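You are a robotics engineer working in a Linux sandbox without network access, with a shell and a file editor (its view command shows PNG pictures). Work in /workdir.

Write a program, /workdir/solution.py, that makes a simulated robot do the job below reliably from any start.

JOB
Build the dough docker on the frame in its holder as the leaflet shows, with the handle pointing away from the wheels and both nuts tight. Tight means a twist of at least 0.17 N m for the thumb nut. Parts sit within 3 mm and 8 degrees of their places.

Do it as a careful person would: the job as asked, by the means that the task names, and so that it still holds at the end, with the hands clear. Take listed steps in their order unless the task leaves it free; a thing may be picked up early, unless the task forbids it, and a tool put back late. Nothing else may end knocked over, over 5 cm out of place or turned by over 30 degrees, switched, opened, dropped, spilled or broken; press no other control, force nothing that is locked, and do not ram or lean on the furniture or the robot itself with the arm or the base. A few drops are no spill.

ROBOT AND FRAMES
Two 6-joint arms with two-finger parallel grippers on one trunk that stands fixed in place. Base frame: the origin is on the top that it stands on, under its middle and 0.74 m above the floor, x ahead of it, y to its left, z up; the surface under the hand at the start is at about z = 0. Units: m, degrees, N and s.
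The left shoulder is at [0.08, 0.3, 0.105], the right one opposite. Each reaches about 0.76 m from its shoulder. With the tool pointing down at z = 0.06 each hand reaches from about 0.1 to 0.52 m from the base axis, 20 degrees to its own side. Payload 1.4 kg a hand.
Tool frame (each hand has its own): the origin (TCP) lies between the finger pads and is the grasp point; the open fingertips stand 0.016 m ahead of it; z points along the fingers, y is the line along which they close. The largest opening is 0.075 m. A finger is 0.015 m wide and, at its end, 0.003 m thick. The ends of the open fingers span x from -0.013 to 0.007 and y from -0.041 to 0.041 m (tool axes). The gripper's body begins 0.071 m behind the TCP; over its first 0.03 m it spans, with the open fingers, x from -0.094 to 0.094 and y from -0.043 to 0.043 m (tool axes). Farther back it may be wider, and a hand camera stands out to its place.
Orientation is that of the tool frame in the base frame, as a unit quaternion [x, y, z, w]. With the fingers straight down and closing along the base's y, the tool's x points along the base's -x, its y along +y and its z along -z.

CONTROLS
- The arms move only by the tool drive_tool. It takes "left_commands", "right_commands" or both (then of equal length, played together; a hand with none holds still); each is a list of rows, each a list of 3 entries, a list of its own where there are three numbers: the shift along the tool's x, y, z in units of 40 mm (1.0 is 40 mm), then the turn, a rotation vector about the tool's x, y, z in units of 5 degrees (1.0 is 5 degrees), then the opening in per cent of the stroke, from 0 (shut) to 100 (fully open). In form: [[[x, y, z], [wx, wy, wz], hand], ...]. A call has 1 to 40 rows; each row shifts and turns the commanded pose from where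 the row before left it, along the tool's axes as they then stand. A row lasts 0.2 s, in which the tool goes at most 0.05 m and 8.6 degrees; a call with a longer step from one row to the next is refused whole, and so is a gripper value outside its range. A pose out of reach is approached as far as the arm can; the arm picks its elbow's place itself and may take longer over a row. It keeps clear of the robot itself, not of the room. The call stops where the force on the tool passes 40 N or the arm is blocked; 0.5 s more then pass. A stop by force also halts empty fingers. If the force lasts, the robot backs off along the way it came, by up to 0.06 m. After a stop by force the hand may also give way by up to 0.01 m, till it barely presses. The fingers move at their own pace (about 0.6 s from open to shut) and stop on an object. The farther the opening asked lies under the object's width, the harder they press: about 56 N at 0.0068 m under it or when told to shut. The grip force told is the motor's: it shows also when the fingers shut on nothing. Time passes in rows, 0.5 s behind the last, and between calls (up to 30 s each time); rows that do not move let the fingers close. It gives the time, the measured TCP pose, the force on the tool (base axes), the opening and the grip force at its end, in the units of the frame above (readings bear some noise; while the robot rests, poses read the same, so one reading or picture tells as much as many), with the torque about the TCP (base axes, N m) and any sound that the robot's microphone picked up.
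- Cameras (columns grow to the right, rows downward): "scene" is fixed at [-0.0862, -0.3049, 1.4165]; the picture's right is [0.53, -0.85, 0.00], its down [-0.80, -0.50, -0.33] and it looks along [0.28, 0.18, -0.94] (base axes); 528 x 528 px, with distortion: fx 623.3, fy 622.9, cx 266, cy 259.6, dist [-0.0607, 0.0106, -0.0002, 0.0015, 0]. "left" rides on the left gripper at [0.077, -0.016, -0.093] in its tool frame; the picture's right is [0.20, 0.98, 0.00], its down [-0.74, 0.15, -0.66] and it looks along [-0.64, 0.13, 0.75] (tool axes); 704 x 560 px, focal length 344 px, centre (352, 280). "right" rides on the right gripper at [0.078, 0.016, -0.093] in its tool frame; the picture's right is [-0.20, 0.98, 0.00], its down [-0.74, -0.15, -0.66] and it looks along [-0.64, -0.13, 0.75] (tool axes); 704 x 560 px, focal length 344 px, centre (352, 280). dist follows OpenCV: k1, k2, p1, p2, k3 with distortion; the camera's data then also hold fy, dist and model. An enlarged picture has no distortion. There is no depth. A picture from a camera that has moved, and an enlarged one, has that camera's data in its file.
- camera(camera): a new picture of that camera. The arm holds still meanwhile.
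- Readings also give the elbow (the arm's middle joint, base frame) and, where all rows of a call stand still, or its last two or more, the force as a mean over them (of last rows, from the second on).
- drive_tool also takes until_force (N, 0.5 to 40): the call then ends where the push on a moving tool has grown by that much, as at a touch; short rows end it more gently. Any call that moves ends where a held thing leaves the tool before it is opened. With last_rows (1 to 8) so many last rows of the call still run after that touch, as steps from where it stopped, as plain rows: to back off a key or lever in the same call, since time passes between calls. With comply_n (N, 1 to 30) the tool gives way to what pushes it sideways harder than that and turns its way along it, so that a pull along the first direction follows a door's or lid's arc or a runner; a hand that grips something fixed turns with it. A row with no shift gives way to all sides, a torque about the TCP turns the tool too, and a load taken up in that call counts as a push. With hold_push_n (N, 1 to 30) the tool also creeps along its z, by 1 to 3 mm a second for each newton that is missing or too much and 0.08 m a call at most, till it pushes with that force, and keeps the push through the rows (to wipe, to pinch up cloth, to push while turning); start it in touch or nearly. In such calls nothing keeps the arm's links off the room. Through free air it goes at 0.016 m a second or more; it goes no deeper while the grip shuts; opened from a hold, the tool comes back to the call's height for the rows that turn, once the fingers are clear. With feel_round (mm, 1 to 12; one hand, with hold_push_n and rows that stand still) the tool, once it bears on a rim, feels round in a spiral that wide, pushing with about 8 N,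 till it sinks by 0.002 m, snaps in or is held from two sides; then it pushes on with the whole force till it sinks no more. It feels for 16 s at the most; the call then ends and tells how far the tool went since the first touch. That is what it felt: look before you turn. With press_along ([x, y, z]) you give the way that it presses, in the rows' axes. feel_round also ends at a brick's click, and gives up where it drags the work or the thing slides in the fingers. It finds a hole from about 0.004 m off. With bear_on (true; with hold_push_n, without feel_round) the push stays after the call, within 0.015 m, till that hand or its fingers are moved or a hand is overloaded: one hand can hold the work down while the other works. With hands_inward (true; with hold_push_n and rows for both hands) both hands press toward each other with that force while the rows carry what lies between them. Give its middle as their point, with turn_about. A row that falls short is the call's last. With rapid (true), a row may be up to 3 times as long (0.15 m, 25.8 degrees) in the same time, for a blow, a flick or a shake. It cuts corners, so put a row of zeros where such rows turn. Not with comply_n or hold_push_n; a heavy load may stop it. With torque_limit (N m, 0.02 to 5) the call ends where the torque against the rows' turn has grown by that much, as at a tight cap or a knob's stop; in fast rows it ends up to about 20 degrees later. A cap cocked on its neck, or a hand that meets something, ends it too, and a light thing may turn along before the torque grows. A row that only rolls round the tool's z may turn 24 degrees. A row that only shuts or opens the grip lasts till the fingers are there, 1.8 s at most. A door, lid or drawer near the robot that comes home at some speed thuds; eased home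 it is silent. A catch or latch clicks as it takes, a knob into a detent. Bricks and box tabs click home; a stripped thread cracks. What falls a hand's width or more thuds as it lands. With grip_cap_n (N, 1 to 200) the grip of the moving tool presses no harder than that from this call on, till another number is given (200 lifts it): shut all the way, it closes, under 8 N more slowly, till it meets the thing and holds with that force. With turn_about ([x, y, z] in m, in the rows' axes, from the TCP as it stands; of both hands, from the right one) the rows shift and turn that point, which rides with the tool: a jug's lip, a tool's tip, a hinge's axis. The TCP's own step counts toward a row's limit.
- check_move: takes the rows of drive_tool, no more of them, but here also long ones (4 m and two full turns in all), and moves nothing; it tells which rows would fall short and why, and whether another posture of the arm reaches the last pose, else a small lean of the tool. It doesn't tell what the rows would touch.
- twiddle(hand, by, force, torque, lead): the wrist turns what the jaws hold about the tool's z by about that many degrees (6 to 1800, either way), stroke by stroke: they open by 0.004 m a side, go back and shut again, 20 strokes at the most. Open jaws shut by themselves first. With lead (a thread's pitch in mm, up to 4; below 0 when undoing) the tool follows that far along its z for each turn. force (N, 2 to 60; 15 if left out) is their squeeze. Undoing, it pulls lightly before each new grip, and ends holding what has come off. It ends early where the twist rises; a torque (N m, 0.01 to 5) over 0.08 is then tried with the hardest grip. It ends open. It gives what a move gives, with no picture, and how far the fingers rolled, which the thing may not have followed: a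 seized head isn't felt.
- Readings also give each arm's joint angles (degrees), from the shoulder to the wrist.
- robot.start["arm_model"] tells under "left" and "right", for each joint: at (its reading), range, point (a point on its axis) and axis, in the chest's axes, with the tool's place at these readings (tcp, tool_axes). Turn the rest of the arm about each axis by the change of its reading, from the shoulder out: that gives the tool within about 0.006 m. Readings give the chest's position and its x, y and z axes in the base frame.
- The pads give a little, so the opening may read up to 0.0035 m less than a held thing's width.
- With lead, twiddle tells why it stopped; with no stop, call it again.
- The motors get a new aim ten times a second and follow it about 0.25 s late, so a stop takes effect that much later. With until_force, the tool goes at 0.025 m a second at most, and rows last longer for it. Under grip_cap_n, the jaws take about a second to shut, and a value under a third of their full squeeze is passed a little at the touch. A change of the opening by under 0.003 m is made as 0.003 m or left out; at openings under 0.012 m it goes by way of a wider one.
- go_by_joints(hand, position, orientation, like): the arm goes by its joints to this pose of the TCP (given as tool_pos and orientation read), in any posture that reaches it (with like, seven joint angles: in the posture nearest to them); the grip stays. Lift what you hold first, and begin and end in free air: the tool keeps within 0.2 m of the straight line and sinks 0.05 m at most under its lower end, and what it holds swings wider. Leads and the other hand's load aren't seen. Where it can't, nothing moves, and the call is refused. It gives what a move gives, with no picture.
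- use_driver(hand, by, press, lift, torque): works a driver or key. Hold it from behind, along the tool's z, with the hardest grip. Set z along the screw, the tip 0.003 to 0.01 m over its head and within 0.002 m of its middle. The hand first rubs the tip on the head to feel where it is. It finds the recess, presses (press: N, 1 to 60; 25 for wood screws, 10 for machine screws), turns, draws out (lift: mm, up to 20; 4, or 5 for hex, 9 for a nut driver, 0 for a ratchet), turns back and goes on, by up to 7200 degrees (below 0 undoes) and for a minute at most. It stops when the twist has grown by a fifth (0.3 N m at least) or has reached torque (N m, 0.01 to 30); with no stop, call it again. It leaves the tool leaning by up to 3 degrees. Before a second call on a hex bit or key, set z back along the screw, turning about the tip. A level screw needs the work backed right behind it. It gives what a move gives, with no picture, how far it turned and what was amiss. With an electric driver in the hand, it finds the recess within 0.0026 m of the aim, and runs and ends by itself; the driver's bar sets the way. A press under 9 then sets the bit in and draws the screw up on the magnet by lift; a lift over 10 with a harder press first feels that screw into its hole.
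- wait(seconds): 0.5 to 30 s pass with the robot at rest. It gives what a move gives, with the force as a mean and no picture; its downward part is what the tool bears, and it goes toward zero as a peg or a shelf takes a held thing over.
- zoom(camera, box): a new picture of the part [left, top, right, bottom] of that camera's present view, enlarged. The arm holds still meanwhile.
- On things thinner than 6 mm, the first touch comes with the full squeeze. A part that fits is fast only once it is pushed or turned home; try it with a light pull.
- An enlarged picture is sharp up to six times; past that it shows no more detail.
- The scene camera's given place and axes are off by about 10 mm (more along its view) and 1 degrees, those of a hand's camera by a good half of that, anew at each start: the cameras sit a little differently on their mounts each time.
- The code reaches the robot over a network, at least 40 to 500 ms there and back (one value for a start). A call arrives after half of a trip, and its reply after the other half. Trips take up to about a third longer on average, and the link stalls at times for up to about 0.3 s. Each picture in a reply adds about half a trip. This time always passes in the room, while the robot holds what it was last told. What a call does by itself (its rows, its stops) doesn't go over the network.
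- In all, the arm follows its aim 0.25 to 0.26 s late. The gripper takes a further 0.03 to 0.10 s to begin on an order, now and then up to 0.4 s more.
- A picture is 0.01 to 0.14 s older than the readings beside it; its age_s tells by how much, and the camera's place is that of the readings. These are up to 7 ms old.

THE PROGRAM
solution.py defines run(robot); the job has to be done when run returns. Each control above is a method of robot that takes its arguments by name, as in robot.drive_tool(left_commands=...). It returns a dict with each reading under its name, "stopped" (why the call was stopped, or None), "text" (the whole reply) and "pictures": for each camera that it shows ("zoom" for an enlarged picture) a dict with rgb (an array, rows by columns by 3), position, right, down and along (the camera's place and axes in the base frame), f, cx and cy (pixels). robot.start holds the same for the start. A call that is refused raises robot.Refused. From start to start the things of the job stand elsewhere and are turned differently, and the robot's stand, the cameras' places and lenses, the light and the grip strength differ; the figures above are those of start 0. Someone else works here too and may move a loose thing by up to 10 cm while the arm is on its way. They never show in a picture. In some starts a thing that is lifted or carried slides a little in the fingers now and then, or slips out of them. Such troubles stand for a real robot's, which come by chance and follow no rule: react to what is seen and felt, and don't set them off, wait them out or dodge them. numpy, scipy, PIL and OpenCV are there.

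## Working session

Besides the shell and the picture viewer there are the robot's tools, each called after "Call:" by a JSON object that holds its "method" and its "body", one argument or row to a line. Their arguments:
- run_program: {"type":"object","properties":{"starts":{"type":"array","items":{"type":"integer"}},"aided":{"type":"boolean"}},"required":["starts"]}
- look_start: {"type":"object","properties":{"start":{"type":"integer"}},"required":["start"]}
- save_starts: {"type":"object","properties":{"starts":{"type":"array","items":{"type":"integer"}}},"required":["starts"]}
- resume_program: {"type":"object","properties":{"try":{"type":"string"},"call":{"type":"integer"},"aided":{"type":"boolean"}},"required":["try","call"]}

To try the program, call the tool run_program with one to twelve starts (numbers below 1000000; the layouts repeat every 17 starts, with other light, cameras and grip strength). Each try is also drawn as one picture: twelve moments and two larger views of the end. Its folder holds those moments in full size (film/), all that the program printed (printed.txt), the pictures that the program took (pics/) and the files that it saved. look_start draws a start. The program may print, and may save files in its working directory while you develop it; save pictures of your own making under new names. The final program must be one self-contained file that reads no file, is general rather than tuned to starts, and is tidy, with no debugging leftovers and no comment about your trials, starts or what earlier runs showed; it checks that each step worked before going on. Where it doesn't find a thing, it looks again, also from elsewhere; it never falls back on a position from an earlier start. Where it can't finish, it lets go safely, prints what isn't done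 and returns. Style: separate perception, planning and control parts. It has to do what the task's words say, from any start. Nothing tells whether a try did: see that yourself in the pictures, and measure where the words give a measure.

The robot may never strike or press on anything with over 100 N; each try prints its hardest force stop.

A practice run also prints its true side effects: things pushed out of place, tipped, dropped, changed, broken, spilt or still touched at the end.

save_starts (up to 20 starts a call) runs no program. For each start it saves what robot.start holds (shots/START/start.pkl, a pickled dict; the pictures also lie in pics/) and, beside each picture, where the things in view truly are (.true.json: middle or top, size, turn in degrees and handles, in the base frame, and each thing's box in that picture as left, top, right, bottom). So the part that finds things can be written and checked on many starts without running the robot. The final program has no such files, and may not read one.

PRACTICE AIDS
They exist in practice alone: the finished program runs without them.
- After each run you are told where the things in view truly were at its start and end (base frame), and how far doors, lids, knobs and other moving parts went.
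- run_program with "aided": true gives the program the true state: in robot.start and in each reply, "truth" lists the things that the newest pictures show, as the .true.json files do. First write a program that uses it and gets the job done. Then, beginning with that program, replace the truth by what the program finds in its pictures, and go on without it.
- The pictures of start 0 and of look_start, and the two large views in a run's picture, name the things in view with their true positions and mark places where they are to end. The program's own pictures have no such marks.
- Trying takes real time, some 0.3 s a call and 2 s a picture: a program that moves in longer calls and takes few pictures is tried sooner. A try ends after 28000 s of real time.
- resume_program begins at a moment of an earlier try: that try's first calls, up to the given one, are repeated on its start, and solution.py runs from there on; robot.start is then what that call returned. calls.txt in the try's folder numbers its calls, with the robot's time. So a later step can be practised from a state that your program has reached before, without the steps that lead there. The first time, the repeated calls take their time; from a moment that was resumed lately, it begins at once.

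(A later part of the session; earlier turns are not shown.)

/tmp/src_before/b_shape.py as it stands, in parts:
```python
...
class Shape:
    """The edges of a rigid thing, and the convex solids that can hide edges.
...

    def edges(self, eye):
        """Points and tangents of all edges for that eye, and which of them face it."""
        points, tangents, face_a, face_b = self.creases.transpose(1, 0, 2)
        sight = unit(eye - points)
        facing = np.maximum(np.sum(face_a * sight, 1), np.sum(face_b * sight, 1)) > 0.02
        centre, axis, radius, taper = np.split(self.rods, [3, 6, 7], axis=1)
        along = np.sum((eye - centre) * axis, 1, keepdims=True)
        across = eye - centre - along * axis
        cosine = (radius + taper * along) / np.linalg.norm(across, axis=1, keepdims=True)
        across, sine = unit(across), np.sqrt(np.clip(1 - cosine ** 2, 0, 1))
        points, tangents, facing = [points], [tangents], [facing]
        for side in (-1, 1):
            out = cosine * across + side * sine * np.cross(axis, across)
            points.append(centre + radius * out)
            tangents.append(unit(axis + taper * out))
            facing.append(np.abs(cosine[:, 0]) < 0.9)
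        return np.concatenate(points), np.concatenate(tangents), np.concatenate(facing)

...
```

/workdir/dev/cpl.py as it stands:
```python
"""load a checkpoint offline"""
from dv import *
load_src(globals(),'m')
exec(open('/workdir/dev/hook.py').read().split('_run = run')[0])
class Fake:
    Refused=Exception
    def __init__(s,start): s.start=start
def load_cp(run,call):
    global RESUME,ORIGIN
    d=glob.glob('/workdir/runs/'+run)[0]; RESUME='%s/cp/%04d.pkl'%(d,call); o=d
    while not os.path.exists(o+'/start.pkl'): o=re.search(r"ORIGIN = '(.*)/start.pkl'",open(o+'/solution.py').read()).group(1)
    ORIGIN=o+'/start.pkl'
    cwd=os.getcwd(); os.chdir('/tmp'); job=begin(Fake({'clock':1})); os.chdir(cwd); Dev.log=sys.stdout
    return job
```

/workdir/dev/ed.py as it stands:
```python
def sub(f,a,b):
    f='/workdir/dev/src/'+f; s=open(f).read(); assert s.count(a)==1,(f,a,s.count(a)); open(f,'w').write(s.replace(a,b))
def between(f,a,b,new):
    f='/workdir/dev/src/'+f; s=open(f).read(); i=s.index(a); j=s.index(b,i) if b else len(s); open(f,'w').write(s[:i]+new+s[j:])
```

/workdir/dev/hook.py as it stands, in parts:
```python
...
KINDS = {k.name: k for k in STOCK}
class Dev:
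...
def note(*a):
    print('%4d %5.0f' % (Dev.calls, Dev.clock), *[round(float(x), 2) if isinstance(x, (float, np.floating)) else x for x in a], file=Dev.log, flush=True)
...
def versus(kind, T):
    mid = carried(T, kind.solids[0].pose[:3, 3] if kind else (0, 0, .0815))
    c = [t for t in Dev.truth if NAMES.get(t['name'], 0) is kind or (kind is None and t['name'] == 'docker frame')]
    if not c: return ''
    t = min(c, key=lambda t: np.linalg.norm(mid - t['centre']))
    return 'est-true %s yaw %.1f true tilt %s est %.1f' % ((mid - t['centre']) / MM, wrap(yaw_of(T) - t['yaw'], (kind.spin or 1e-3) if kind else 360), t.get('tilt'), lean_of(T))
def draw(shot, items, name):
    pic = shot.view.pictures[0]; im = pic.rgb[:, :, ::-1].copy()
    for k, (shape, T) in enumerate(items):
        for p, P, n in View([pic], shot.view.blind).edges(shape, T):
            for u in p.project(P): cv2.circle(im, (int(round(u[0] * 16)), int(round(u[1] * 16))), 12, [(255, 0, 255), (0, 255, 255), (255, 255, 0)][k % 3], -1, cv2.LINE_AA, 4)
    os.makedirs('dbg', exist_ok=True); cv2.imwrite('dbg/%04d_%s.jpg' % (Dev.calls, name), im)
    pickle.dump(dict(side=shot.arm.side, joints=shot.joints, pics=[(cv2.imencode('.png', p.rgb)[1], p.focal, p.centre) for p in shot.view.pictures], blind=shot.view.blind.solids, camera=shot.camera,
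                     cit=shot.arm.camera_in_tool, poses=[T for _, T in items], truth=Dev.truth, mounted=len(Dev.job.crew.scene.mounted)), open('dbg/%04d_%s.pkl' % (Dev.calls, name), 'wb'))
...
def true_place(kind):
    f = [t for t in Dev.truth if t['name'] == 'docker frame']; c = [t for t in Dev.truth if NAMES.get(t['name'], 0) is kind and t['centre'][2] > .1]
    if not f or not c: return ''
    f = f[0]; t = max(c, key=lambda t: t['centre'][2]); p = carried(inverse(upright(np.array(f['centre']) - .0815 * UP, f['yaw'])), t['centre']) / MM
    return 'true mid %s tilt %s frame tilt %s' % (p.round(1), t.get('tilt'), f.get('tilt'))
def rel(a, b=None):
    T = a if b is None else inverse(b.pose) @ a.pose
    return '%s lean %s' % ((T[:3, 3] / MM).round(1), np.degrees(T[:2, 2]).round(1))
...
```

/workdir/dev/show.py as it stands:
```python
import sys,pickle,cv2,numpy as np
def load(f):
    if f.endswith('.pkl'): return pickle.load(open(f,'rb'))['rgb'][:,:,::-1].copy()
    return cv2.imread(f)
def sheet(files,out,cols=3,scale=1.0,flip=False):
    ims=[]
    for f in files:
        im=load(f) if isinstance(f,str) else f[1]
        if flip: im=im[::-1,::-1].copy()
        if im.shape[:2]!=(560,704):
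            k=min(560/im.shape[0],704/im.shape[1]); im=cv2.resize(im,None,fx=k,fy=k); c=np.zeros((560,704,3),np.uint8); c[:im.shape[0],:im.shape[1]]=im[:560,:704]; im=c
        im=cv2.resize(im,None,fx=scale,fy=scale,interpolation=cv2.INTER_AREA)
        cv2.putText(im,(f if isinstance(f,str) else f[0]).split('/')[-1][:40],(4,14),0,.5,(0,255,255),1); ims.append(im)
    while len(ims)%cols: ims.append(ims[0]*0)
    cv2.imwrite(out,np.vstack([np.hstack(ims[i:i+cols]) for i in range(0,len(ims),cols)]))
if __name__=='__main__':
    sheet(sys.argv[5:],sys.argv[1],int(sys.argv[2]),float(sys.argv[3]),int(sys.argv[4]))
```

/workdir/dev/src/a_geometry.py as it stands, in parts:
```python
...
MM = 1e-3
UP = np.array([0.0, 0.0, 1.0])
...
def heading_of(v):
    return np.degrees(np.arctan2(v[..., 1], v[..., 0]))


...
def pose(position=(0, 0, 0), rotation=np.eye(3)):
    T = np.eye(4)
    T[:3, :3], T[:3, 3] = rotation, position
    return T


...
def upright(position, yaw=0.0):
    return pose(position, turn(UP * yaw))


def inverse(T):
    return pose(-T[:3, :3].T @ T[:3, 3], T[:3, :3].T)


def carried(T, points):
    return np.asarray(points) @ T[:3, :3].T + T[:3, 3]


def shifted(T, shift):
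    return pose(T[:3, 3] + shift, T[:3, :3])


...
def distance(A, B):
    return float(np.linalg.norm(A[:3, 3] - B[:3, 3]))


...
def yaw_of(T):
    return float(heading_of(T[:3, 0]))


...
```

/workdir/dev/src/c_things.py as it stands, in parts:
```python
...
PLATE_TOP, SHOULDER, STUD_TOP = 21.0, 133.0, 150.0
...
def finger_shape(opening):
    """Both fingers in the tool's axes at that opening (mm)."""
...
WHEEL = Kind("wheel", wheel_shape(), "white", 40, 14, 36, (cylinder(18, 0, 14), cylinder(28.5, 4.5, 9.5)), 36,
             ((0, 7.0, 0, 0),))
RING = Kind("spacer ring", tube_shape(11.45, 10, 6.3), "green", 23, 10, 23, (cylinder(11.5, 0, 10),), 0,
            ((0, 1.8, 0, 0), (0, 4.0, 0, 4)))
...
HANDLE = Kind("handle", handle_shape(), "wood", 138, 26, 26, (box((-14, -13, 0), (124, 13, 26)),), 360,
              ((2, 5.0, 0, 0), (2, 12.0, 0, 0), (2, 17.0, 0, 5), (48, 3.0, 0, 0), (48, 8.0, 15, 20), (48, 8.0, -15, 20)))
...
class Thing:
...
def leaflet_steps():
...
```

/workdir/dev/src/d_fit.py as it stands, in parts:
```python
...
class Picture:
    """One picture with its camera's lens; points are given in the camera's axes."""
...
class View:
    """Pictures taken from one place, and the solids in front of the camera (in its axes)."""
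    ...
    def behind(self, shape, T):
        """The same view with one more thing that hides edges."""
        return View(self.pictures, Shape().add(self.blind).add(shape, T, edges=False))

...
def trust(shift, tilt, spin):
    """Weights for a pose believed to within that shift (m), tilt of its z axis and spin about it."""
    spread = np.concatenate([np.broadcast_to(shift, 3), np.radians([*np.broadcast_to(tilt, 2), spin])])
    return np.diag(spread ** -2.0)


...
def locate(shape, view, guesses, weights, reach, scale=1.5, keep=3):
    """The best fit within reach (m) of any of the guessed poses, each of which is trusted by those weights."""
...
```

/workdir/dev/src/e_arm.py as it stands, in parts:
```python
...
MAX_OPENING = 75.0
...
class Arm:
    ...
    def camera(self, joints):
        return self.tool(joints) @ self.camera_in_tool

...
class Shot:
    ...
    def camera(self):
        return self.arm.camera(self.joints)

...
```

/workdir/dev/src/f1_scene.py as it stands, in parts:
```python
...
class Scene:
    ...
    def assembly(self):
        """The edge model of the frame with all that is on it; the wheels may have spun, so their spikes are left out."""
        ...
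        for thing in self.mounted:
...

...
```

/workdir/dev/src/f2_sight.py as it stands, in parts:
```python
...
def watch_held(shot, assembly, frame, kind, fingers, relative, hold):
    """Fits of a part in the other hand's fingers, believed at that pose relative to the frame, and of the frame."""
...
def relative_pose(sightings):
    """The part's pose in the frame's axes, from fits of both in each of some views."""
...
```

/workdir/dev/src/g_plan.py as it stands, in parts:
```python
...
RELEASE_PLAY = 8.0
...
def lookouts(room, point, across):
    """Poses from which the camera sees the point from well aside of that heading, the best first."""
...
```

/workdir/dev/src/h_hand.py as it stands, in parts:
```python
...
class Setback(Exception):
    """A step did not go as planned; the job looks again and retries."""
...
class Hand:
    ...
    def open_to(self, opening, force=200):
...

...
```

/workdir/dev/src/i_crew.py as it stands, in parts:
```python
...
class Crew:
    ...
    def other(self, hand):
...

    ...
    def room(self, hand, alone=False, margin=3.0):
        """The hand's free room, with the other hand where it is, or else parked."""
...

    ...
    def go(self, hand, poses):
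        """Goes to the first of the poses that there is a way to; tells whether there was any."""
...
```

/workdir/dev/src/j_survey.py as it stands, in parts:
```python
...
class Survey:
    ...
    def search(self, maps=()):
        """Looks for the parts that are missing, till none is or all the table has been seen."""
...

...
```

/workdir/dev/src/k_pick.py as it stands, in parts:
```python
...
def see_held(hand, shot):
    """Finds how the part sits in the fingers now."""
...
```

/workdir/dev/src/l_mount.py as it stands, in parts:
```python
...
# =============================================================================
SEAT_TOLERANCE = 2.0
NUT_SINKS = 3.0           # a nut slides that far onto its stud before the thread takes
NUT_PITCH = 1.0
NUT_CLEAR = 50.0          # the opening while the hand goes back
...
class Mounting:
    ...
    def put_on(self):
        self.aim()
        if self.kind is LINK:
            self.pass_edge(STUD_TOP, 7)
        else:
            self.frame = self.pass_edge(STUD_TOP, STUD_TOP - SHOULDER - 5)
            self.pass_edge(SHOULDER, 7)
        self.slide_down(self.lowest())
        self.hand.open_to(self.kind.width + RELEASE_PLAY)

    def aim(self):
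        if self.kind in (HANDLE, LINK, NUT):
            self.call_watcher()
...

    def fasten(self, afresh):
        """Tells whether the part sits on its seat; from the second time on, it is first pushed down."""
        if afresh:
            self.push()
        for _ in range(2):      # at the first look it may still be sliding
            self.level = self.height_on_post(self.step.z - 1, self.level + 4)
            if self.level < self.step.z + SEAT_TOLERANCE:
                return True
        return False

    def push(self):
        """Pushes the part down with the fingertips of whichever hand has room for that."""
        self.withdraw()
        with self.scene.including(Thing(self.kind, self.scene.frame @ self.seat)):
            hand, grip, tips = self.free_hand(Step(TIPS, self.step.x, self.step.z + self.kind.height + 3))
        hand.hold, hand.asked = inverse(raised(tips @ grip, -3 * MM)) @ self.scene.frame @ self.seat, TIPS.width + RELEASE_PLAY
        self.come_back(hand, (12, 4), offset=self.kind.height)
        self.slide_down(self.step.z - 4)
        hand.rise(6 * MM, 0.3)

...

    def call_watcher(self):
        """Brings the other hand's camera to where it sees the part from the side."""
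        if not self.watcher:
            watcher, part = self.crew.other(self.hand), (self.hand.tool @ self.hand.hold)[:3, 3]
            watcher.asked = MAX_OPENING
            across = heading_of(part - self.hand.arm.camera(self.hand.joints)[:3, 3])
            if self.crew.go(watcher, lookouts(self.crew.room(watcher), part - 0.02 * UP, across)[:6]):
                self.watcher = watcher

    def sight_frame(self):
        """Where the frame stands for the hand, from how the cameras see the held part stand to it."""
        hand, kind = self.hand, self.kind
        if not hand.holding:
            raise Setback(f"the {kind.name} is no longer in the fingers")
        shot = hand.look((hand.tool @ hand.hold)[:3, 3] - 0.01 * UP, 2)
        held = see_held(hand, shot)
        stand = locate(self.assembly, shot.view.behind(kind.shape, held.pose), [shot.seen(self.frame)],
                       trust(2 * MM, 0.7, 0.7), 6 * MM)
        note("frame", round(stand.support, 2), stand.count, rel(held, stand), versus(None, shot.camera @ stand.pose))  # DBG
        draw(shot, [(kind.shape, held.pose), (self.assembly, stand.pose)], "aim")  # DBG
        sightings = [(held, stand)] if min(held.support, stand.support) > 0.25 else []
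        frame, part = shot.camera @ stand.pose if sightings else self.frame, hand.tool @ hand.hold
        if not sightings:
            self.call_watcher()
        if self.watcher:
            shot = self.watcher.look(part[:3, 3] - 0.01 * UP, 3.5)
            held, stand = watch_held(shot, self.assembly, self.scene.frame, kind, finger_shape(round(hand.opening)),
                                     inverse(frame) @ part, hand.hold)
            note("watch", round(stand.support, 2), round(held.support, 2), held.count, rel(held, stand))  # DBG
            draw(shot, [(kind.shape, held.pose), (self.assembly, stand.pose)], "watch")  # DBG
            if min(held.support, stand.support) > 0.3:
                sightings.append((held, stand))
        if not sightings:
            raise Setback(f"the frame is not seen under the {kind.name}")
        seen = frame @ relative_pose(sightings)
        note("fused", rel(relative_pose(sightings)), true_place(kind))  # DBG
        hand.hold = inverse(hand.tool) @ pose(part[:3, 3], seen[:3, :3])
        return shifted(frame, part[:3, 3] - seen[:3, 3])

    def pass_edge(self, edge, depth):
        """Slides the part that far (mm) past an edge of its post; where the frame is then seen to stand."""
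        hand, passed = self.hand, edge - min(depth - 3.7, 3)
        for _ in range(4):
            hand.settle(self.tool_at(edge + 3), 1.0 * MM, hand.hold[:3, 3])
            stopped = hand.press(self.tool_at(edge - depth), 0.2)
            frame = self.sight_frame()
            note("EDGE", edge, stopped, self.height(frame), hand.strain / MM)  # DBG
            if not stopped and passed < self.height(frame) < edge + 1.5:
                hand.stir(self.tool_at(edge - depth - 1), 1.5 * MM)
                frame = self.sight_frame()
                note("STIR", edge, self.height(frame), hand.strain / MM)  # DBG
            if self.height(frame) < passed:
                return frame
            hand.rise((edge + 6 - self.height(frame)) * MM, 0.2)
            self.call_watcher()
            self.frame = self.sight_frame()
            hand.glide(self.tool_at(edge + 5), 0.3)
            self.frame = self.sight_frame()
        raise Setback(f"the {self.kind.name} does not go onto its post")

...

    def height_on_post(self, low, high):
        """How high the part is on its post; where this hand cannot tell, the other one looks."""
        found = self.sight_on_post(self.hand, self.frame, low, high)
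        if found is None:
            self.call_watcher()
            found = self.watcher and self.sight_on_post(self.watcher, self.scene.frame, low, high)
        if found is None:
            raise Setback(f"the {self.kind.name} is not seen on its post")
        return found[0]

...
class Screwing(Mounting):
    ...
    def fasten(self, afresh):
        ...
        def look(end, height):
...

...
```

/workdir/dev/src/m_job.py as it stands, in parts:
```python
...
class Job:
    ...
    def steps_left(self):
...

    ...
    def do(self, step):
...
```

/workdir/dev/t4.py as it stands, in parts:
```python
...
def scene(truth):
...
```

```bash
cd /workdir/dev; for r in 028_start138 028_start141 026_start125 028_start149; do echo == $r; awk '/PLAN handle/{f=1} /PLAN sleeve/{if(f)exit} f' ../runs/$r/log.txt | grep -E " (PLAN|frame|watch|fused|EDGE|STIR|POST|SETBACK|TOUCH)" | cut -c1-150 | head -24; done; ls ../runs/028_start138/dbg | grep -E "^04[1-5]" | grep jpg | tr '\n' ' '
```

```text
== 028_start138
 395   587 PLAN handle on the square post, 43 mm up right [244.5 -98.8] 16/30 0.9 True 3 [ 0.  0. 40.]
 410   612 frame 0.41 276 [ 29.8   0.3 168.8] lean [ 0.6 -0.6] est-true [ 0.   1.  -0.7] yaw -0.0 true tilt 0 est 0.3
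 411   612 watch 0.57 0.54 166 [ 28.3   3.2 168. ] lean [-0.5 -2.9]
 411   612 fused [ 27.9  -0.8 168.4] lean [-0.2 -1.5] true mid [ 83.   -0.  181.5] tilt 1 frame tilt 0
 413   616 frame 0.49 174 [ 28.1  -4.3 154.7] lean [ 0.6 -2.2] est-true [ 3.4 -0.1 -1. ] yaw 0.1 true tilt 0 est 3.1
 414   616 watch 0.54 0.63 211 [ 26.    3.2 154.4] lean [-0.5  0.1]
 414   616 fused [ 25.5  -4.  155.5] lean [-0.5 -1.3] true mid [ 82.    4.  167.5] tilt 1 frame tilt 0
 419   624 frame 0.46 185 [ 24.   -5.7 153.2] lean [ 1.6 -1.8] est-true [ 8.5 -4.2 -4.1] yaw -0.1 true tilt 0 est 3.0
 420   624 watch 0.55 0.52 163 [ 25.8   0.5 151.4] lean [ 0.4 -1.4]
 420   624 fused [ 24.8  -6.3 152.7] lean [ 1.2 -1.9] true mid [ 82.    6.  162.5] tilt 1 frame tilt 0
 420   624 EDGE 150.0 None 152.75 [ -0.3   0.6 -11.9]
 422   627 frame 0.45 182 [ 32.4  -5.8 146.7] lean [ 2. -2.] est-true [8.3 2.  3. ] yaw -0.0 true tilt 0 est 3.4
 423   627 watch 0.54 0.57 164 [ 28.1   5.6 151. ] lean [ 0.2 -0.7]
 423   627 fused [ 27.4  -6.6 152.4] lean [-0.8 -1.2] true mid [ 84.    5.  162.5] tilt 2 frame tilt 0
 425   631 frame 0.4 188 [ 23.7  -5.  154.1] lean [ 2.5 -0. ] est-true [11.6 -5.7 -3.9] yaw -0.0 true tilt 0 est 4.7
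 426   631 watch 0.54 0.53 202 [ 28.1   5.7 152.6] lean [1.  3.3]
 426   631 fused [ 27.   -5.1 154.6] lean [1.9 1.3] true mid [ 85.   13.  163.5] tilt 3 frame tilt 0
 429   637 frame 0.49 169 [ 24.5  -5.3 139.5] lean [0.4 0.6] est-true [21.2 -4.  -5. ] yaw -0.6 true tilt 0 est 3.2
 430   637 watch 0.51 0.47 167 [ 27.9  -2.3 140.1] lean [-0.8  0.7]
 430   637 fused [ 27.3  -7.2 141.2] lean [-0.2  0.5] true mid [ 84.   19.  148.5] tilt 1 frame tilt 0
 430   637 EDGE 150.0 None 141.23 [-2.  -0.5 -1.4]
 434   643 frame 0.22 533 [ 28.    8.8 128.3] lean [-0.9  1.1] est-true [16.4  1.3 -6.5] yaw -0.3 true tilt 0 est 2.1
 435   643 watch 0.51 0.39 214 [ 24.9   4.3 128.2] lean [-0.3  0.2]
 435   643 fused [ 24.9   4.3 128.2] lean [-0.3  0.2] true mid [ 81.   28.  135.5] tilt 1 frame tilt 0
== 028_start141
 377   396 PLAN handle on the square post, 43 mm up right [ 445.3 -324.8] -78/35 4.3 True 3 [ 0.  0. 40.]
 396   420 frame 0.41 271 [ 28.1   0.9 168. ] lean [-0.1 -0.1] est-true [-1.1  0.6  0.3] yaw -0.1 true tilt 0 est 0.0
 397   420 watch 0.53 0.68 211 [ 27.4   5.9 167.9] lean [-1.  -2.6]
 397   420 fused [ 26.9   0.7 168.3] lean [-0.9 -1. ] true mid [ 83.    1.  182.5] tilt 1 frame tilt 0
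 399   423 frame 0.46 164 [ 22.6  -5.6 159.2] lean [-0.3 -1.5] est-true [ 2.5 -4.1 -4.5] yaw -0.0 true tilt 0 est 2.1
 400   423 watch 0.53 0.61 210 [ 25.8   4.1 155. ] lean [-0.3 -1.5]
 400   423 fused [ 24.5  -5.5 157.1] lean [ 0.4 -1.5] true mid [ 81.    0.  168.5] tilt 1 frame tilt 0
 403   426 frame 0.44 354 [ 27.3   4.  150.6] lean [0.6 0.1] est-true [ 0.1  0.2 -1.1] yaw 0.0 true tilt 0 est 0.4
 404   426 watch 0.53 0.48 209 [ 27.4   9.3 149.4] lean [ 0.  -1.4]
 404   426 fused [ 26.6   3.4 150.5] lean [ 0.2 -0.5] true mid [ 82.    5.  162.5] tilt 1 frame tilt 0
 404   426 EDGE 150.0 None 150.52 [  0.7  -0.8 -14.2]
 406   433 frame 0.45 315 [ 26.1   4.6 150.3] lean [2.6 0.3] est-true [-0.9  1.  -1.4] yaw 0.1 true tilt 0 est 0.3
 407   433 watch 0.51 0.61 212 [ 26.2   9.3 149.5] lean [ 2.5 -0.5]
 407   433 fused [ 25.7   4.7 150.3] lean [ 2.5 -0. ] true mid [ 82.    6.  160.5] tilt 3 frame tilt 0
 407   433 STIR 150.0 150.29 [  1.   -2.5 -14.6]
 409   436 frame 0.42 152 [ 18.2  -4.5 158.4] lean [ 1.3 -1.9] est-true [ 3.3 -5.8 -5.6] yaw 0.0 true tilt 0 est 3.2
 410   436 watch 0.52 0.61 208 [ 26.6   5.2 152.9] lean [2.1 0.8]
 410   436 fused [ 25.   -4.5 155.9] lean [ 3.3 -0.9] true mid [ 82.    5.  164.5] tilt 3 frame tilt 0
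 412   439 frame 0.42 551 [ 25.3  10.5 151.3] lean [-0.9  0.9] est-true [-0.3  1.2 -0.6] yaw 2.1 true tilt 0 est 0.9
 413   439 watch 0.5 0.57 213 [ 24.7  10.9 151.3] lean [-0.8 -0.2]
 413   439 fused [ 25.   10.6 151.1] lean [-0.9  0.5] true mid [ 80.   13.  164.5] tilt 2 frame tilt 0
 418   444 frame 0.41 176 [ 26.9  -5.5 137.3] lean [-0.4 -1.8] est-true [ 2.2  1.4 -0.2] yaw 2.2 true tilt 0 est 2.5
 419   444 watch 0.54 0.48 206 [ 27.8   4.9 136. ] lean [-0.4 -0.1]
 419   444 fused [ 26.8  -5.2 138.4] lean [-0.7 -1.2] true mid [ 83.    3.  149.5] tilt 2 frame tilt 0
== 026_start125
 411   678 PLAN handle on the square post, 43 mm up right [ 548.2 -293.7] -4/35 2.4 True 3 [ 0.  0. 40.]
 431   713 frame 0.37 292 [ 27.3   1.  170.5] lean [ 0.4 -1.1] est-true [-1.3  1.  -1. ] yaw 0.1 true tilt 0 est 0.2
 432   713 watch 0.52 0.61 203 [ 24.4   3.8 169.7] lean [-0.4 -2.9]
 432   713 fused [ 24.3   1.3 169.8] lean [-0.3 -1.8] true mid [ 80.    1.  183.5] tilt 1 frame tilt 0
 434   718 frame 0.44 183 [ 26.3  -5.9 153.4] lean [ 0.3 -0.8] est-true [ 1.4 -0.6  0.6] yaw 0.1 true tilt 0 est 1.6
 435   718 watch 0.54 0.54 155 [ 24.1   1.3 153.9] lean [-0.8 -0.8]
 435   718 fused [ 23.7  -6.1 154.9] lean [-1.  -0.7] true mid [ 79.   -2.  167.5] tilt 1 frame tilt 0
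 438   724 frame 0.38 348 [ 28.8   3.1 150.9] lean [2.6 0. ] est-true [-0.6  0.7 -1.7] yaw 0.2 true tilt 0 est 0.4
 439   724 watch 0.53 0.55 153 [ 26.1   9.  149.8] lean [ 1.2 -2.1]
 439   724 fused [ 25.5   2.6 150.8] lean [ 1.5 -0.8] true mid [ 81.    4.  161.5] tilt 2 frame tilt 0
 439   724 EDGE 150.0 None 150.76 [  0.7  -0.7 -12.5]
 441   729 frame 0.4 329 [ 28.1   3.4 154.8] lean [2.5 0.4] est-true [-0.6  0.2 -1. ] yaw 0.2 true tilt 0 est 0.3
 442   729 watch 0.53 0.57 156 [ 25.9   9.5 153.7] lean [ 1.1 -1.5]
 442   729 fused [ 25.1   3.4 154.5] lean [ 1.5 -0.3] true mid [ 81.    4.  165.5] tilt 2 frame tilt 0
 444   734 frame 0.37 315 [ 30.9   1.9 155.1] lean [1.4 1.1] est-true [-1.5  1.5 -1.1] yaw 0.3 true tilt 0 est 0.4
 445   734 watch 0.54 0.62 199 [ 27.7   4.4 154.4] lean [ 0.2 -0.4]
 445   734 fused [ 27.6   2.5 154.6] lean [0.4 0.5] true mid [ 84.    2.  167.5] tilt 1 frame tilt 0
 448   741 frame 0.41 165 [ 27.1  -6.2 138.6] lean [ 0.7 -0.4] est-true [ 2.9 -1.1 -2.1] yaw 0.2 true tilt 0 est 1.1
 449   741 watch 0.55 0.54 148 [ 26.5  -4.8 137.1] lean [0.1 1.7]
 449   741 fused [ 26.2  -7.7 138. ] lean [0.5 0.4] true mid [ 82.   -1.  149.5] tilt 1 frame tilt 0
 449   741 EDGE 150.0 None 137.98 [0.1 0.5 1. ]
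 454   751 frame 0.32 291 [ 25.   -0.5 128.9] lean [-1. -1.] est-true [ 0.2 -0.6 -1.3] yaw 0.5 true tilt 2 est 2.2
 455   751 watch 0.54 0.61 201 [ 25.9   1.5 129.3] lean [-0.1 -2.2]
 455   751 fused [ 25.8   0.4 129.3] lean [-0.6 -1.5] true mid [ 81.    4.  142.5] tilt 0 frame tilt 2
== 028_start149
 417   483 PLAN handle on the square post, 43 mm up right [ 648.7 -409.2] -70/50 32.5 False 3 [ 0.  0. 40.]
 436   512 PLAN handle on the square post, 43 mm up left [232.4  72.5] 30/45 3.3 True 3 [ 0.  0. 40.]
 458   540 frame 0.49 320 [ 18.4   0.1 160.3] lean [2.4 1.5] est-true [ 2.7  1.7 -0.3] yaw 0.8 true tilt 0 est 0.7
 459   540 watch 0.4 0.63 125 [ 21.3  -0.7 161.8] lean [-3.   1.2]
 459   540 fused [ 21.1   0.5 160.3] lean [-0.2  1.4] true mid [ 76.4  -0.1 177.5] tilt 4 frame tilt 0
 461   542 frame 0.46 367 [ 19.8   2.7 154.8] lean [3.1 0.4] est-true [ 1.5 -0.4 -1.2] yaw 0.4 true tilt 0 est 0.9
 462   542 watch 0.46 0.54 203 [ 22.6   2.2 154.6] lean [-2.3 -0.4]
 462   542 fused [ 22.5   2.9 154.2] lean [ 0.4 -0.1] true mid [ 78.5   0.7 170.5] tilt 3 frame tilt 0
 467   548 frame 0.38 379 [ 21.4   0.  140.7] lean [1.7 0.8] est-true [ 2.  -0.4 -0.3] yaw 0.2 true tilt 0 est 0.9
 468   548 watch 0.45 0.6 178 [ 25.2  -0.2 138.5] lean [-2.7  0.1]
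 468   548 fused [ 25.1   0.1 139.1] lean [-0.4  0.3] true mid [ 80.6  -1.4 153.5] tilt 3 frame tilt 0
 468   548 EDGE 150.0 None 139.1 [ 0.3 -0.1  0.4]
 471   552 frame 0.36 437 [ 25.   -0.  128.7] lean [-2.5 -0.8] est-true [ 0.9 -1.  -0.3] yaw 0.1 true tilt 0 est 0.1
 472   552 watch 0.48 0.61 184 [ 25.5   2.1 128.1] lean [-1.3 -2. ]
 472   552 fused [ 25.8   0.3 128.5] lean [-2.2 -1.1] true mid [ 82.1  -1.4 143.5] tilt 3 frame tilt 0
 472   552 EDGE 133.0 None 128.53 [ 0.1  0.3 -2.8]
 473   555 down 126 [-0.7  0.9  0.5] [-2.9, 2.5, -3.3] handle [ 522 -102  140] y-47 t1 | frame [466 -42  81] y-46 t0
 475   556 POST 0.17 76 0.4 [26.1  0.1 84.4] lean [ 0.8 -0.4] seat 64.0
 476   556 POST 0.56 384 0.47 [26.3  0.  64.2] lean [-0.1  0.1] seat 64.0
0410_aim.jpg 0411_watch.jpg 0413_aim.jpg 0414_watch.jpg 0419_aim.jpg 0420_watch.jpg 0422_aim.jpg 0423_watch.jpg 0425_aim.jpg 0426_watch.jpg 0429_aim.jpg 0430_watch.jpg 0434_aim.jpg 0435_watch.jpg 0438_post.jpg 0439_post.jpg 0445_post.jpg 0447_post.jpg 0453_post.jpg 0456_post.jpg 
```

```bash
cd /workdir/dev; D=../runs/028_start138/dbg; E=../runs/028_start141/dbg; python3 show.py /tmp/a.png 3 0.75 0 $D/0410_aim.jpg $D/0413_aim.jpg $D/0414_watch.jpg $E/0399_aim.jpg $E/0400_watch.jpg $E/0403_aim.jpg
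```

```text
(no output)
```

View /tmp/a.png

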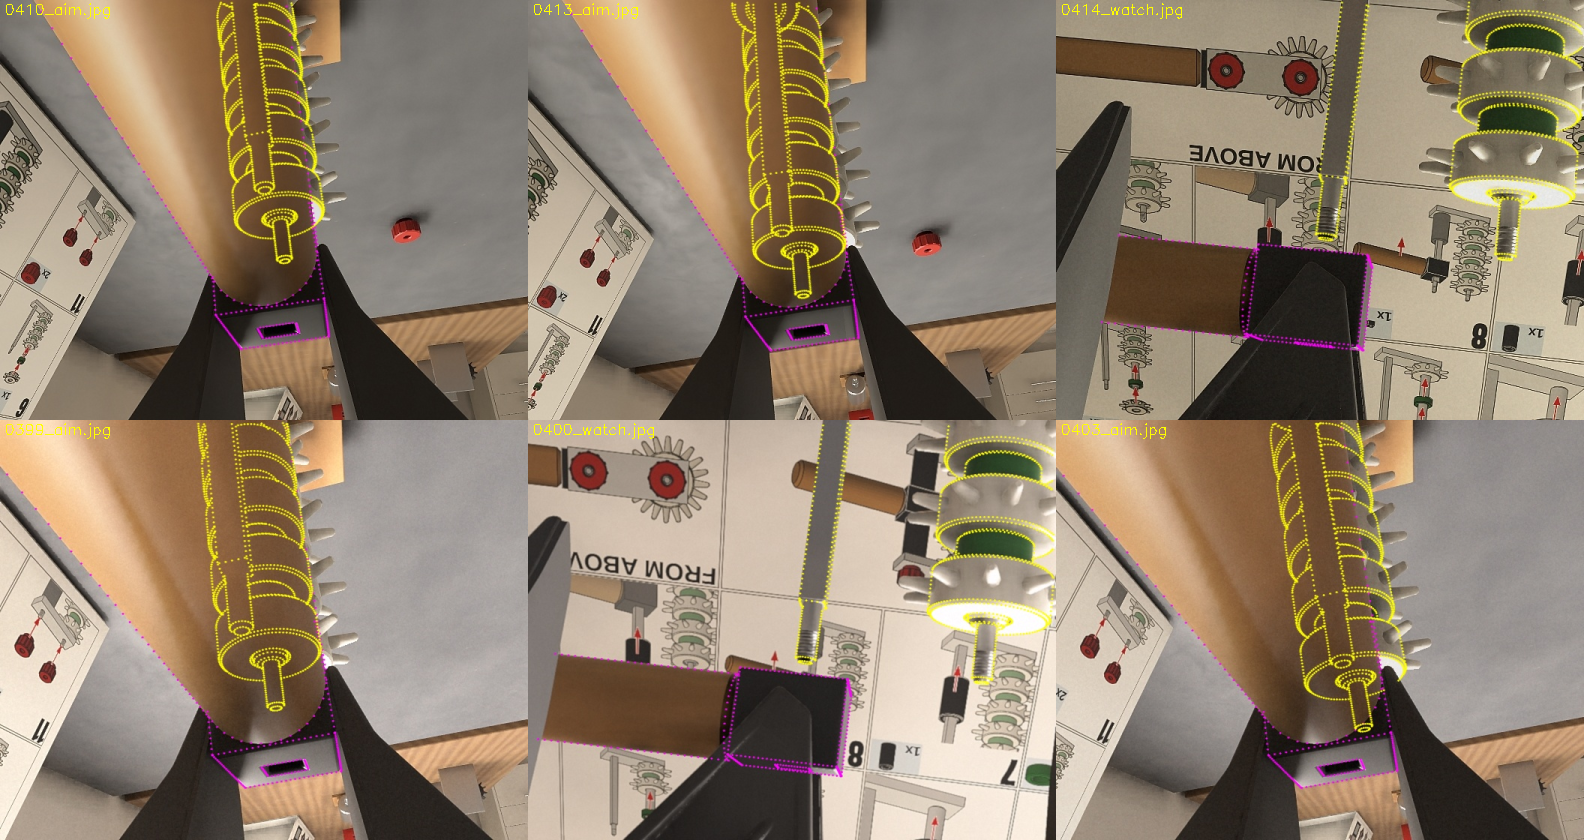

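```bash
cd /workdir/dev; export OMP_NUM_THREADS=1; cat > t55.py <<'EOF'
from cpl import *
Dev.log=open('/dev/null','w')
def swollen(shape,by):
    s=Shape(); s.solids=[p-(0,0,0,by) for p in shape.solids]; return s
BY=(0,1.5); res={}
for log in sorted(glob.glob('/workdir/runs/028*/log.txt')):
    d=os.path.dirname(log); kind=None; n=0
    for l in open(log):
        m=re.search(r'PLAN (.*?) on ',l)
        if m: kind=KINDS[m.group(1)]
        if kind is None or kind is HANDLE or not re.search(r'\d frame ',l): continue
        n+=1
        if kind in (WHEEL,RING) and n%3: continue
        fn='%s/dbg/%04d_aim.pkl'%(d,int(l.split()[0]))
        if not os.path.exists(fn): continue
        p=pickle.load(open(fn,'rb'))
        f=[t for t in p['truth'] if t['name']=='docker frame']
        if not f: continue
        F=upright(np.array(f[0]['centre'])-.0815*UP,f[0]['yaw'])
        sc=Scene(); sc.frame=sc.holder=np.eye(4); sc.mounted=[Thing(s.kind,s.seat) for s in leaflet_steps()[:p['mounted']]]
        b=Shape(); b.solids=p['blind']; view=View([Picture(cv2.imdecode(a,1),fo,c) for a,fo,c in p['pics']],b); held=p['poses'][0]
        r=[]
        for by in BY:
            st=locate(sc.assembly(),view.behind(swollen(kind.shape,by*MM),held),[inverse(p['camera'])@F],trust(2*MM,.7,.7),6*MM)
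            r+=[st.support,st.count,*(inverse(st.pose)@held)[:3,3]/MM]
        res.setdefault(kind.name,[]).append(r)
np.set_printoptions(precision=2)
for k,r in res.items():
    r=np.array(r); dd=np.linalg.norm(r[:,2:4]-r[:,7:9],axis=1)
    print(k,len(r),'support',np.percentile(r[:,0],(0,10,50)),np.percentile(r[:,5],(0,10,50)),'count',np.percentile(r[:,1],(0,10,50)),np.percentile(r[:,6],(0,10,50)),'diff',np.percentile(dd,(50,90,100)))
EOF
time python3 t55.py
```

```text
wheel 123 support [0.34 0.5  0.61] [0.34 0.5  0.61] count [317.  338.2 458. ] [300.  321.4 450. ] diff [0.02 0.41 1.2 ]
spacer ring 104 support [0.36 0.49 0.59] [0.35 0.5  0.59] count [314.  359.6 475.5] [314.  353.6 458. ] diff [0.02 0.09 0.5 ]
sleeve 138 support [0.37 0.43 0.51] [0.37 0.43 0.51] count [ 185.   468.4 1022. ] [ 185.  452. 1003.] diff [0.01 0.07 0.34]
top link 25 support [0.37 0.4  0.46] [0.36 0.39 0.47] count [401.  442.6 501. ] [358.  391.4 445. ] diff [0.06 0.56 1.11]
thumb nut 59 support [0.4  0.43 0.52] [0.41 0.43 0.52] count [265.  310.6 597. ] [262. 299. 565.] diff [0.02 0.12 1.17]
real	5m1.229s
user	4m58.409s
sys	0m0.653s
```

```bash
cd /workdir/dev; cat src/k_pick.py
```

```text
# =============================================================================
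# Control: fetching a part
# =============================================================================
GRIP_FORCE = 25
MOST_PLANS = 80
LEEWAY = 3 * MM * np.array([(0, 0, 0), (1, 0, 0), (0, 1, 0), (-1, 0, 0), (0, -1, 0)])


class Picker:
    def __init__(self, crew, survey):
        self.crew, self.scene, self.survey = crew, crew.scene, survey
        self.picked = np.eye(4)      # the tool's pose at the last grip

    def holder(self):
        """The hand that holds a part, if one does; a part that has slipped out is noted as lost."""
        for hand in self.crew.hands:
            if hand.held and not hand.holding:
                print(f"a {hand.held.name} has slipped out of the {hand.side} hand")
                self.scene.lost_near, hand.held = hand.tool[:3, 3], None
        return next((hand for hand in self.crew.hands if hand.held), None)

    def fetch(self, step):
        """Gets the step's part into a hand by a grip that can seat it: that hand, and the seated part's pose."""
        for _ in range(8):
            hand = self.holder()
            if hand and hand.held is step.kind:
                for margin in (3, 1):
                    seats, cost = mount_costs(self.crew.room(hand, True, margin), step, inverse(hand.hold)[None])
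                    note("seat", ht(seats[0] @ inverse(hand.hold)), cost[0])  # DBG
                    if cost[0] < 60:
                        return hand, seats[0]
            if hand:
                self.set_down(hand)
            self.move(step)
        raise Setback("no grip is found that can seat it")

    def clear_way(self, steps):
        """Sets aside the parts that these steps would shut in."""
        for _ in range(4):
            if self.holder():
                return
            if self.scene.lost_near is not None:
                self.survey.search()
            found = shut_in(self.crew.rooms(), steps)
            if found is None:
                return
            self.move(found[1], aside=found[0])

    def move(self, step, aside=None):
        """Takes up a part for the step, or the one that is to go aside, and sets it down again if the plan says so."""
        hand, transfer, out = self.approach(step, aside)
        if self.take(hand, transfer, out) and transfer.stop is not None:
            self.set_down(hand, transfer.stop)

    def parts(self, kind):
        return [thing for thing in self.scene.loose if thing.kind is kind]

    def approach(self, step, aside):
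        """Plans the next move of a part and brings the open hand over it: the hand, the plan and the way out."""
        if self.scene.lost_near is not None or not self.parts(step.kind):
            self.survey.search()
        things = [aside] if aside else self.parts(step.kind)
        if not things:
            raise Unfinished(f"no {step.kind.name} is to be seen")
        for margin in (3, 1):
            for _ in range(MOST_PLANS):
                transfer = plan_transfer(self.crew.rooms(margin), things, step, bool(aside))
                if transfer is None:
                    break
                hand = self.crew.hand_of(transfer.arm)
                out = ways_out(self.crew.room(hand, True, margin), transfer.thing, transfer.pick[None])[0][0]
                note("PLAN", step, hand.side, transfer.thing.pose[:2, 3] / MM, ht(transfer.pick), round(transfer.cost, 1), transfer.stop is None, margin, out / MM)  # DBG
                self.crew.park(self.crew.other(hand))
                hand.asked = step.kind.width + FINGER_PLAY
                way = self.crew.way(hand, shifted(transfer.pick, out), [shifted(transfer.pick, shift) for shift in LEEWAY])
                if way is not None:
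                    hand.travel(way)
                    return hand, transfer, out
                hand.shunned.append(transfer.pick)
        for hand in self.crew.hands:
            hand.shunned.clear()
        self.forget(things[0])
        raise Setback(f"no hand can take the {step.kind.name} where it is thought to lie")

    def forget(self, thing):
        self.scene.loose.remove(thing)
        self.scene.lost_near = thing.middle

    def sight(self, hand, thing, reach):
        """Looks at a loose part from close by; tells how far it is from where it was believed to be."""
        shot = hand.look(thing.middle, 2.5 if thing.kind.length < 50 else 1.5, wide=thing.kind is HANDLE)
        seen, support = sight_part(shot, thing, reach)
        note("sight", thing.kind.name, round(support, 2), (seen - thing.pose)[:3, 3] / MM, versus(thing.kind, seen))  # DBG
        if support < 0.36:
            self.forget(thing)
            self.scene.misses.append(thing.middle)
            raise Setback(f"the {thing.kind.name} is not where it was seen")
        off, thing.pose = distance(seen, thing.pose) + 0.2 * MM * turn_between(seen, thing.pose), seen
        return off

    def take(self, hand, transfer, out):
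        """Goes down on the part, grips it and lifts it; tells if it did, for a closer look may call for a new plan."""
        thing, kind = transfer.thing, transfer.thing.kind
        grasp = inverse(thing.pose) @ transfer.pick
        try:
            for _ in range(3):
                off = self.sight(hand, thing, 25 * MM)
                if np.isinf(self.crew.room(hand, margin=0.5).cost(raised(thing.pose @ grasp, MM)[None], hand.asked, thing)[0]):
                    hand.shunned.append(transfer.pick)
                    return False
                if off < 4 * MM:
                    break
                hand.glide(shifted(thing.pose @ grasp, out))
            hand.settle(thing.pose @ grasp, 1.5 * MM, tries=2)
            self.sight(hand, thing, 6 * MM)
            if distance(hand.tool, thing.pose @ grasp) > 1.8 * MM:
                hand.settle(thing.pose @ grasp, 1.2 * MM)
            self.grip(hand, thing, thing.pose @ grasp @ inverse(transfer.grip))
        except Setback:
            hand.shunned.append(transfer.pick)
            hand.open_to(kind.width + FINGER_PLAY)
            hand.shift(out * (hand.tool[2, 3] < transfer.pick[2, 3] + out[2] / 2))
            raise
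        hand.shift(out)
        see_held(hand, hand.look(hand.tool[:3, 3], 3 if kind.length < 50 else 1.7))
        return True

    def grip(self, hand, thing, place):
        hand.open_to(0, GRIP_FORCE)
        hand.held, hand.hold, self.picked = thing.kind, inverse(hand.tool) @ place, hand.tool
        hand.hold[1, 3] -= carried(hand.hold, thing.kind.solids[0].pose[:3, 3] * (0, 0, 1))[1]
        note("gripped", hand.opening, hand.reply[hand.side + "_grip_force"])  # DBG
        if not hand.holding:
            hand.held = None
            raise Setback(f"the fingers did not close on the {thing.kind.name}")
        self.scene.loose.remove(thing)

    def set_down(self, hand, wish=None):
        """Sets the held part down: at the wished pose if it can, else upright, else as it lay."""
        kind, grip, room = hand.held, inverse(hand.hold), self.crew.room(hand, margin=1)
        places = [*resting_places(room, kind, grip)[:15], *resting_places(room, kind, grip, (self.picked @ hand.hold)[:3, :3])[:15]]
        if wish is not None and np.isfinite(room.cost(raised(wish @ grip, 3 * MM)[None], kind.width)[0]):
            places.insert(0, wish)
        for place in places:
            way = self.crew.way(hand, raised(place @ grip, HOVER), [place @ grip])
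            if way is not None:
                hand.travel(way)
                see_held(hand, hand.look(hand.tool[:3, 3], 3 if kind.length < 50 else 1.7))
                hand.glide(raised(place @ inverse(hand.hold), 6 * MM))
                hand.press(raised(place @ inverse(hand.hold), -MM), 0.15)
                hand.open_to(kind.width + RELEASE_PLAY)
                hand.held = None
                if lean_of(place) < 5:
                    self.scene.loose.append(Thing(kind, place))
                else:
                    self.scene.lost_near = place[:3, 3]
                    hand.press(hand.tool @ pose(-20 * MM * UP))
                hand.rise(HOVER)
                return
        raise Setback(f"there is no place to set the {kind.name} down")


def see_held(hand, shot):
    """Finds how the part sits in the fingers now."""
    fit = find_held(hand.held, shot.view, inverse(hand.arm.camera_in_tool), hand.hold)
    hold = hand.arm.camera_in_tool @ fit.pose
    note("held", round(fit.support, 2), fit.count, drift(hand.hold, hold)[:3] / MM, np.degrees(drift(hand.hold, hold)[3:]), versus(hand.held, shot.camera @ fit.pose))  # DBG
    if fit.support > 0.25:
        hand.hold = hold
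    return fit
```

```bash
cd /workdir/dev; export OMP_NUM_THREADS=1; cat > e2.py <<'EOF'
from ed import *
sub('b_shape.py','''    def edges(self, eye):
''','''    def swollen(self, margin):
        """Its solids alone, grown by that margin (mm)."""
        shape = Shape()
        shape.solids = [planes - (0, 0, 0, margin * MM) for planes in self.solids]
        return shape

    def edges(self, eye):
''')
sub('l_mount.py','''        self.hand.open_to(self.kind.width + RELEASE_PLAY)

    def aim(self):''','''        self.hand.open_to(self.kind.width + RELEASE_PLAY)
        self.level = self.height_on_post()

    def aim(self):''')
between('l_mount.py','''    def fasten(self, afresh):
        """Tells whether the part sits''','''    def push(self):''','''    def fasten(self, afresh):
        """Tells whether the part sits on its seat; from the second time on, it is first pushed down."""
        if afresh:
            self.push()
        if afresh or self.level > self.step.z + SEAT_TOLERANCE:      # at the first look it may still have been sliding
            self.level = self.height_on_post()
        return self.level <= self.step.z + SEAT_TOLERANCE

''')
between('l_mount.py','''    def call_watcher(self):''','''    def pass_edge(self''','''    def call_watcher(self):
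        if not self.watcher:
            self.post_watcher(aside_of=self.hand)

    def post_watcher(self, aside_of):
        """Brings the other hand's camera to where it sees the part from well aside of that hand's present view."""
        watcher, part = self.crew.other(self.hand), (self.hand.tool @ self.hand.hold)[:3, 3]
        watcher.asked = MAX_OPENING
        across = heading_of(part - aside_of.arm.camera(aside_of.joints)[:3, 3])
        if self.crew.go(watcher, lookouts(self.crew.room(watcher), part - 0.02 * UP, across)[:6]):
            self.watcher = watcher

    def sight_frame(self):
        """Where the frame stands for the hand, from how the cameras see the held part stand to it."""
        hand, kind = self.hand, self.kind
        if not hand.holding:
            raise Setback(f"the {kind.name} is no longer in the fingers")
        shot = hand.look((hand.tool @ hand.hold)[:3, 3] - 0.01 * UP, 2)
        held = see_held(hand, shot)
        stand = locate(self.assembly, shot.view.behind(kind.shape.swollen(1.5), held.pose), [shot.seen(self.frame)],
                       trust(2 * MM, 0.7, 0.7), 6 * MM)
        note("frame", round(stand.support, 2), stand.count, rel(held, stand), versus(None, shot.camera @ stand.pose))  # DBG
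        draw(shot, [(kind.shape, held.pose), (self.assembly, stand.pose)], "aim")  # DBG
        if min(held.support, stand.support) > 0.25 and stand.count > 120:
            frame = shot.camera @ stand.pose
            sightings = [(held, stand), *self.watch(frame)]
        else:
            self.call_watcher()
            frame, sightings = self.frame, self.watch(self.frame)
            self.post_watcher(aside_of=self.crew.other(hand))
            sightings += self.watch(frame)
        if not sightings:
            raise Setback(f"the frame is not seen under the {kind.name}")
        part, seen = hand.tool @ hand.hold, frame @ relative_pose(sightings)
        note("fused", rel(relative_pose(sightings)), true_place(kind))  # DBG
        hand.hold = inverse(hand.tool) @ pose(part[:3, 3], seen[:3, :3])
        frame = shifted(frame, part[:3, 3] - seen[:3, 3])
        note("astray", (carried(frame, STUD_TOP * MM * UP) - carried(self.scene.frame, STUD_TOP * MM * UP)) / MM)  # DBG
        if distance(*(T @ pose(STUD_TOP * MM * UP) for T in (frame, self.scene.frame))) > MOST_ASTRAY:
            raise Setback("the frame is not seen where it stands")
        return frame

    def watch(self, frame):
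        """The watcher's sighting of the held part and the frame, in a list; it is empty if there is none."""
        if not self.watcher:
            return []
        hand, part = self.hand, self.hand.tool @ self.hand.hold
        shot = self.watcher.look(part[:3, 3] - 0.01 * UP, 3.5)
        held, stand = watch_held(shot, self.assembly, self.scene.frame, self.kind, finger_shape(round(hand.opening)),
                                 inverse(frame) @ part, hand.hold)
        note("watch", round(stand.support, 2), round(held.support, 2), held.count, rel(held, stand), "from", round(heading_of(shot.camera[:3, 2]) - yaw_of(frame)))  # DBG
        draw(shot, [(self.kind.shape, held.pose), (self.assembly, stand.pose)], "watch")  # DBG
        return [(held, stand)] if min(held.support, stand.support) > 0.3 else []

''')
sub('l_mount.py','''    def height_on_post(self, low, high):
        """How high the part is on its post; where this hand cannot tell, the other one looks."""
''','''    def height_on_post(self):
        """How high the part is on its post; where this hand cannot tell, the other one looks."""
        low, high = self.step.z - 1, self.level + 4
''')
sub('l_mount.py','''SEAT_TOLERANCE = 2.0
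''','''SEAT_TOLERANCE = 2.0
MOST_ASTRAY = 14 * MM     # by how much a sighting of the studs may differ from the survey
''')
sub('k_pick.py','''a part that has slipped out is noted as lost."""''','''a part that has left the fingers is noted as lost."""''')
sub('k_pick.py','''print(f"a {hand.held.name} has slipped out of the {hand.side} hand")''','''print(f"the {hand.side} hand has lost a {hand.held.name}")''')
EOF
python3 e2.py; grep -n "RELEASE_PLAY =" src/*; ls ../runs/028_start138/cp ../runs/026_start128/cp ../runs/028_start141/cp | tr '\n' ' '; grep -n "PLAN handle" ../runs/026_start128/log.txt ../runs/028_start136/log.txt| cut -c1-120; cat build.py
```

```text
src/g_plan.py:192:RELEASE_PLAY = 8.0
../runs/026_start128/cp: 0094.pkl 0137.pkl 0166.pkl 0220.pkl 0245.pkl 0286.pkl 0329.pkl 0353.pkl 0386.pkl 0416.pkl 0445.pkl 0481.pkl 0508.pkl 0554.pkl 0584.pkl 0666.pkl 0697.pkl  ../runs/028_start138/cp: 0094.pkl 0140.pkl 0171.pkl 0200.pkl 0228.pkl 0255.pkl 0281.pkl 0314.pkl 0342.pkl 0369.pkl 0395.pkl  ../runs/028_start141/cp: 0094.pkl 0123.pkl 0156.pkl 0184.pkl 0210.pkl 0239.pkl 0265.pkl 0294.pkl 0321.pkl 0346.pkl 0377.pkl 0448.pkl 0499.pkl 0534.pkl 0566.pkl 0653.pkl 0681.pkl ../runs/026_start128/log.txt:405: 445   731 PLAN handle on the square post, 43 mm up right [ 475.6 -140.8] 49/35 2.6 Tru
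../runs/028_start136/log.txt:342: 381   615 PLAN handle on the square post, 43 mm up right [ 415.2 -187.1] -83/30 6.9 Tr
"""build.py final | build.py dev|EXPERIMENT.py [RUN CALL]"""
import sys,glob,re,os
src=''.join(open(f).read() for f in sorted(glob.glob('/workdir/dev/src/*.py')))
if sys.argv[1]=='final':
    src=src.replace("        if not self.crew.scene.things():  # DBG\n    ","")
    out=''.join(l for l in src.splitlines(True) if '# DBG' not in l).rstrip()+'\n'
else:
    out=src+open('/workdir/dev/hook.py').read()+(open(sys.argv[1]).read() if sys.argv[1]!='dev' else '')
    out=out.replace("    job = Job(robot)\n","")
    if len(sys.argv)>2:
        d=glob.glob('/workdir/runs/%s'%sys.argv[2])[0]
        o=d
        while not os.path.exists(o+'/start.pkl'): o=re.search(r"ORIGIN = '(.*)/start.pkl'",open(o+'/solution.py').read()).group(1)
        out+="\nRESUME = '%s/cp/%04d.pkl'\nORIGIN = '%s/start.pkl'\n"%(d,int(sys.argv[3]),o); print(os.path.basename(d))
compile(out,'solution.py','exec'); open('/workdir/solution.py','w').write(out); print(len(out.splitlines()),'lines')
```

```bash
cd /workdir/dev; export OMP_NUM_THREADS=1; cat > x_one.py <<'EOF'

def experiment(job, state):
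    def build():
        job.do(job.steps_left[0])
    job.build = build
EOF
python3 build.py x_one.py 028_start138 395
```

```text
028_start138
2679 lines
```

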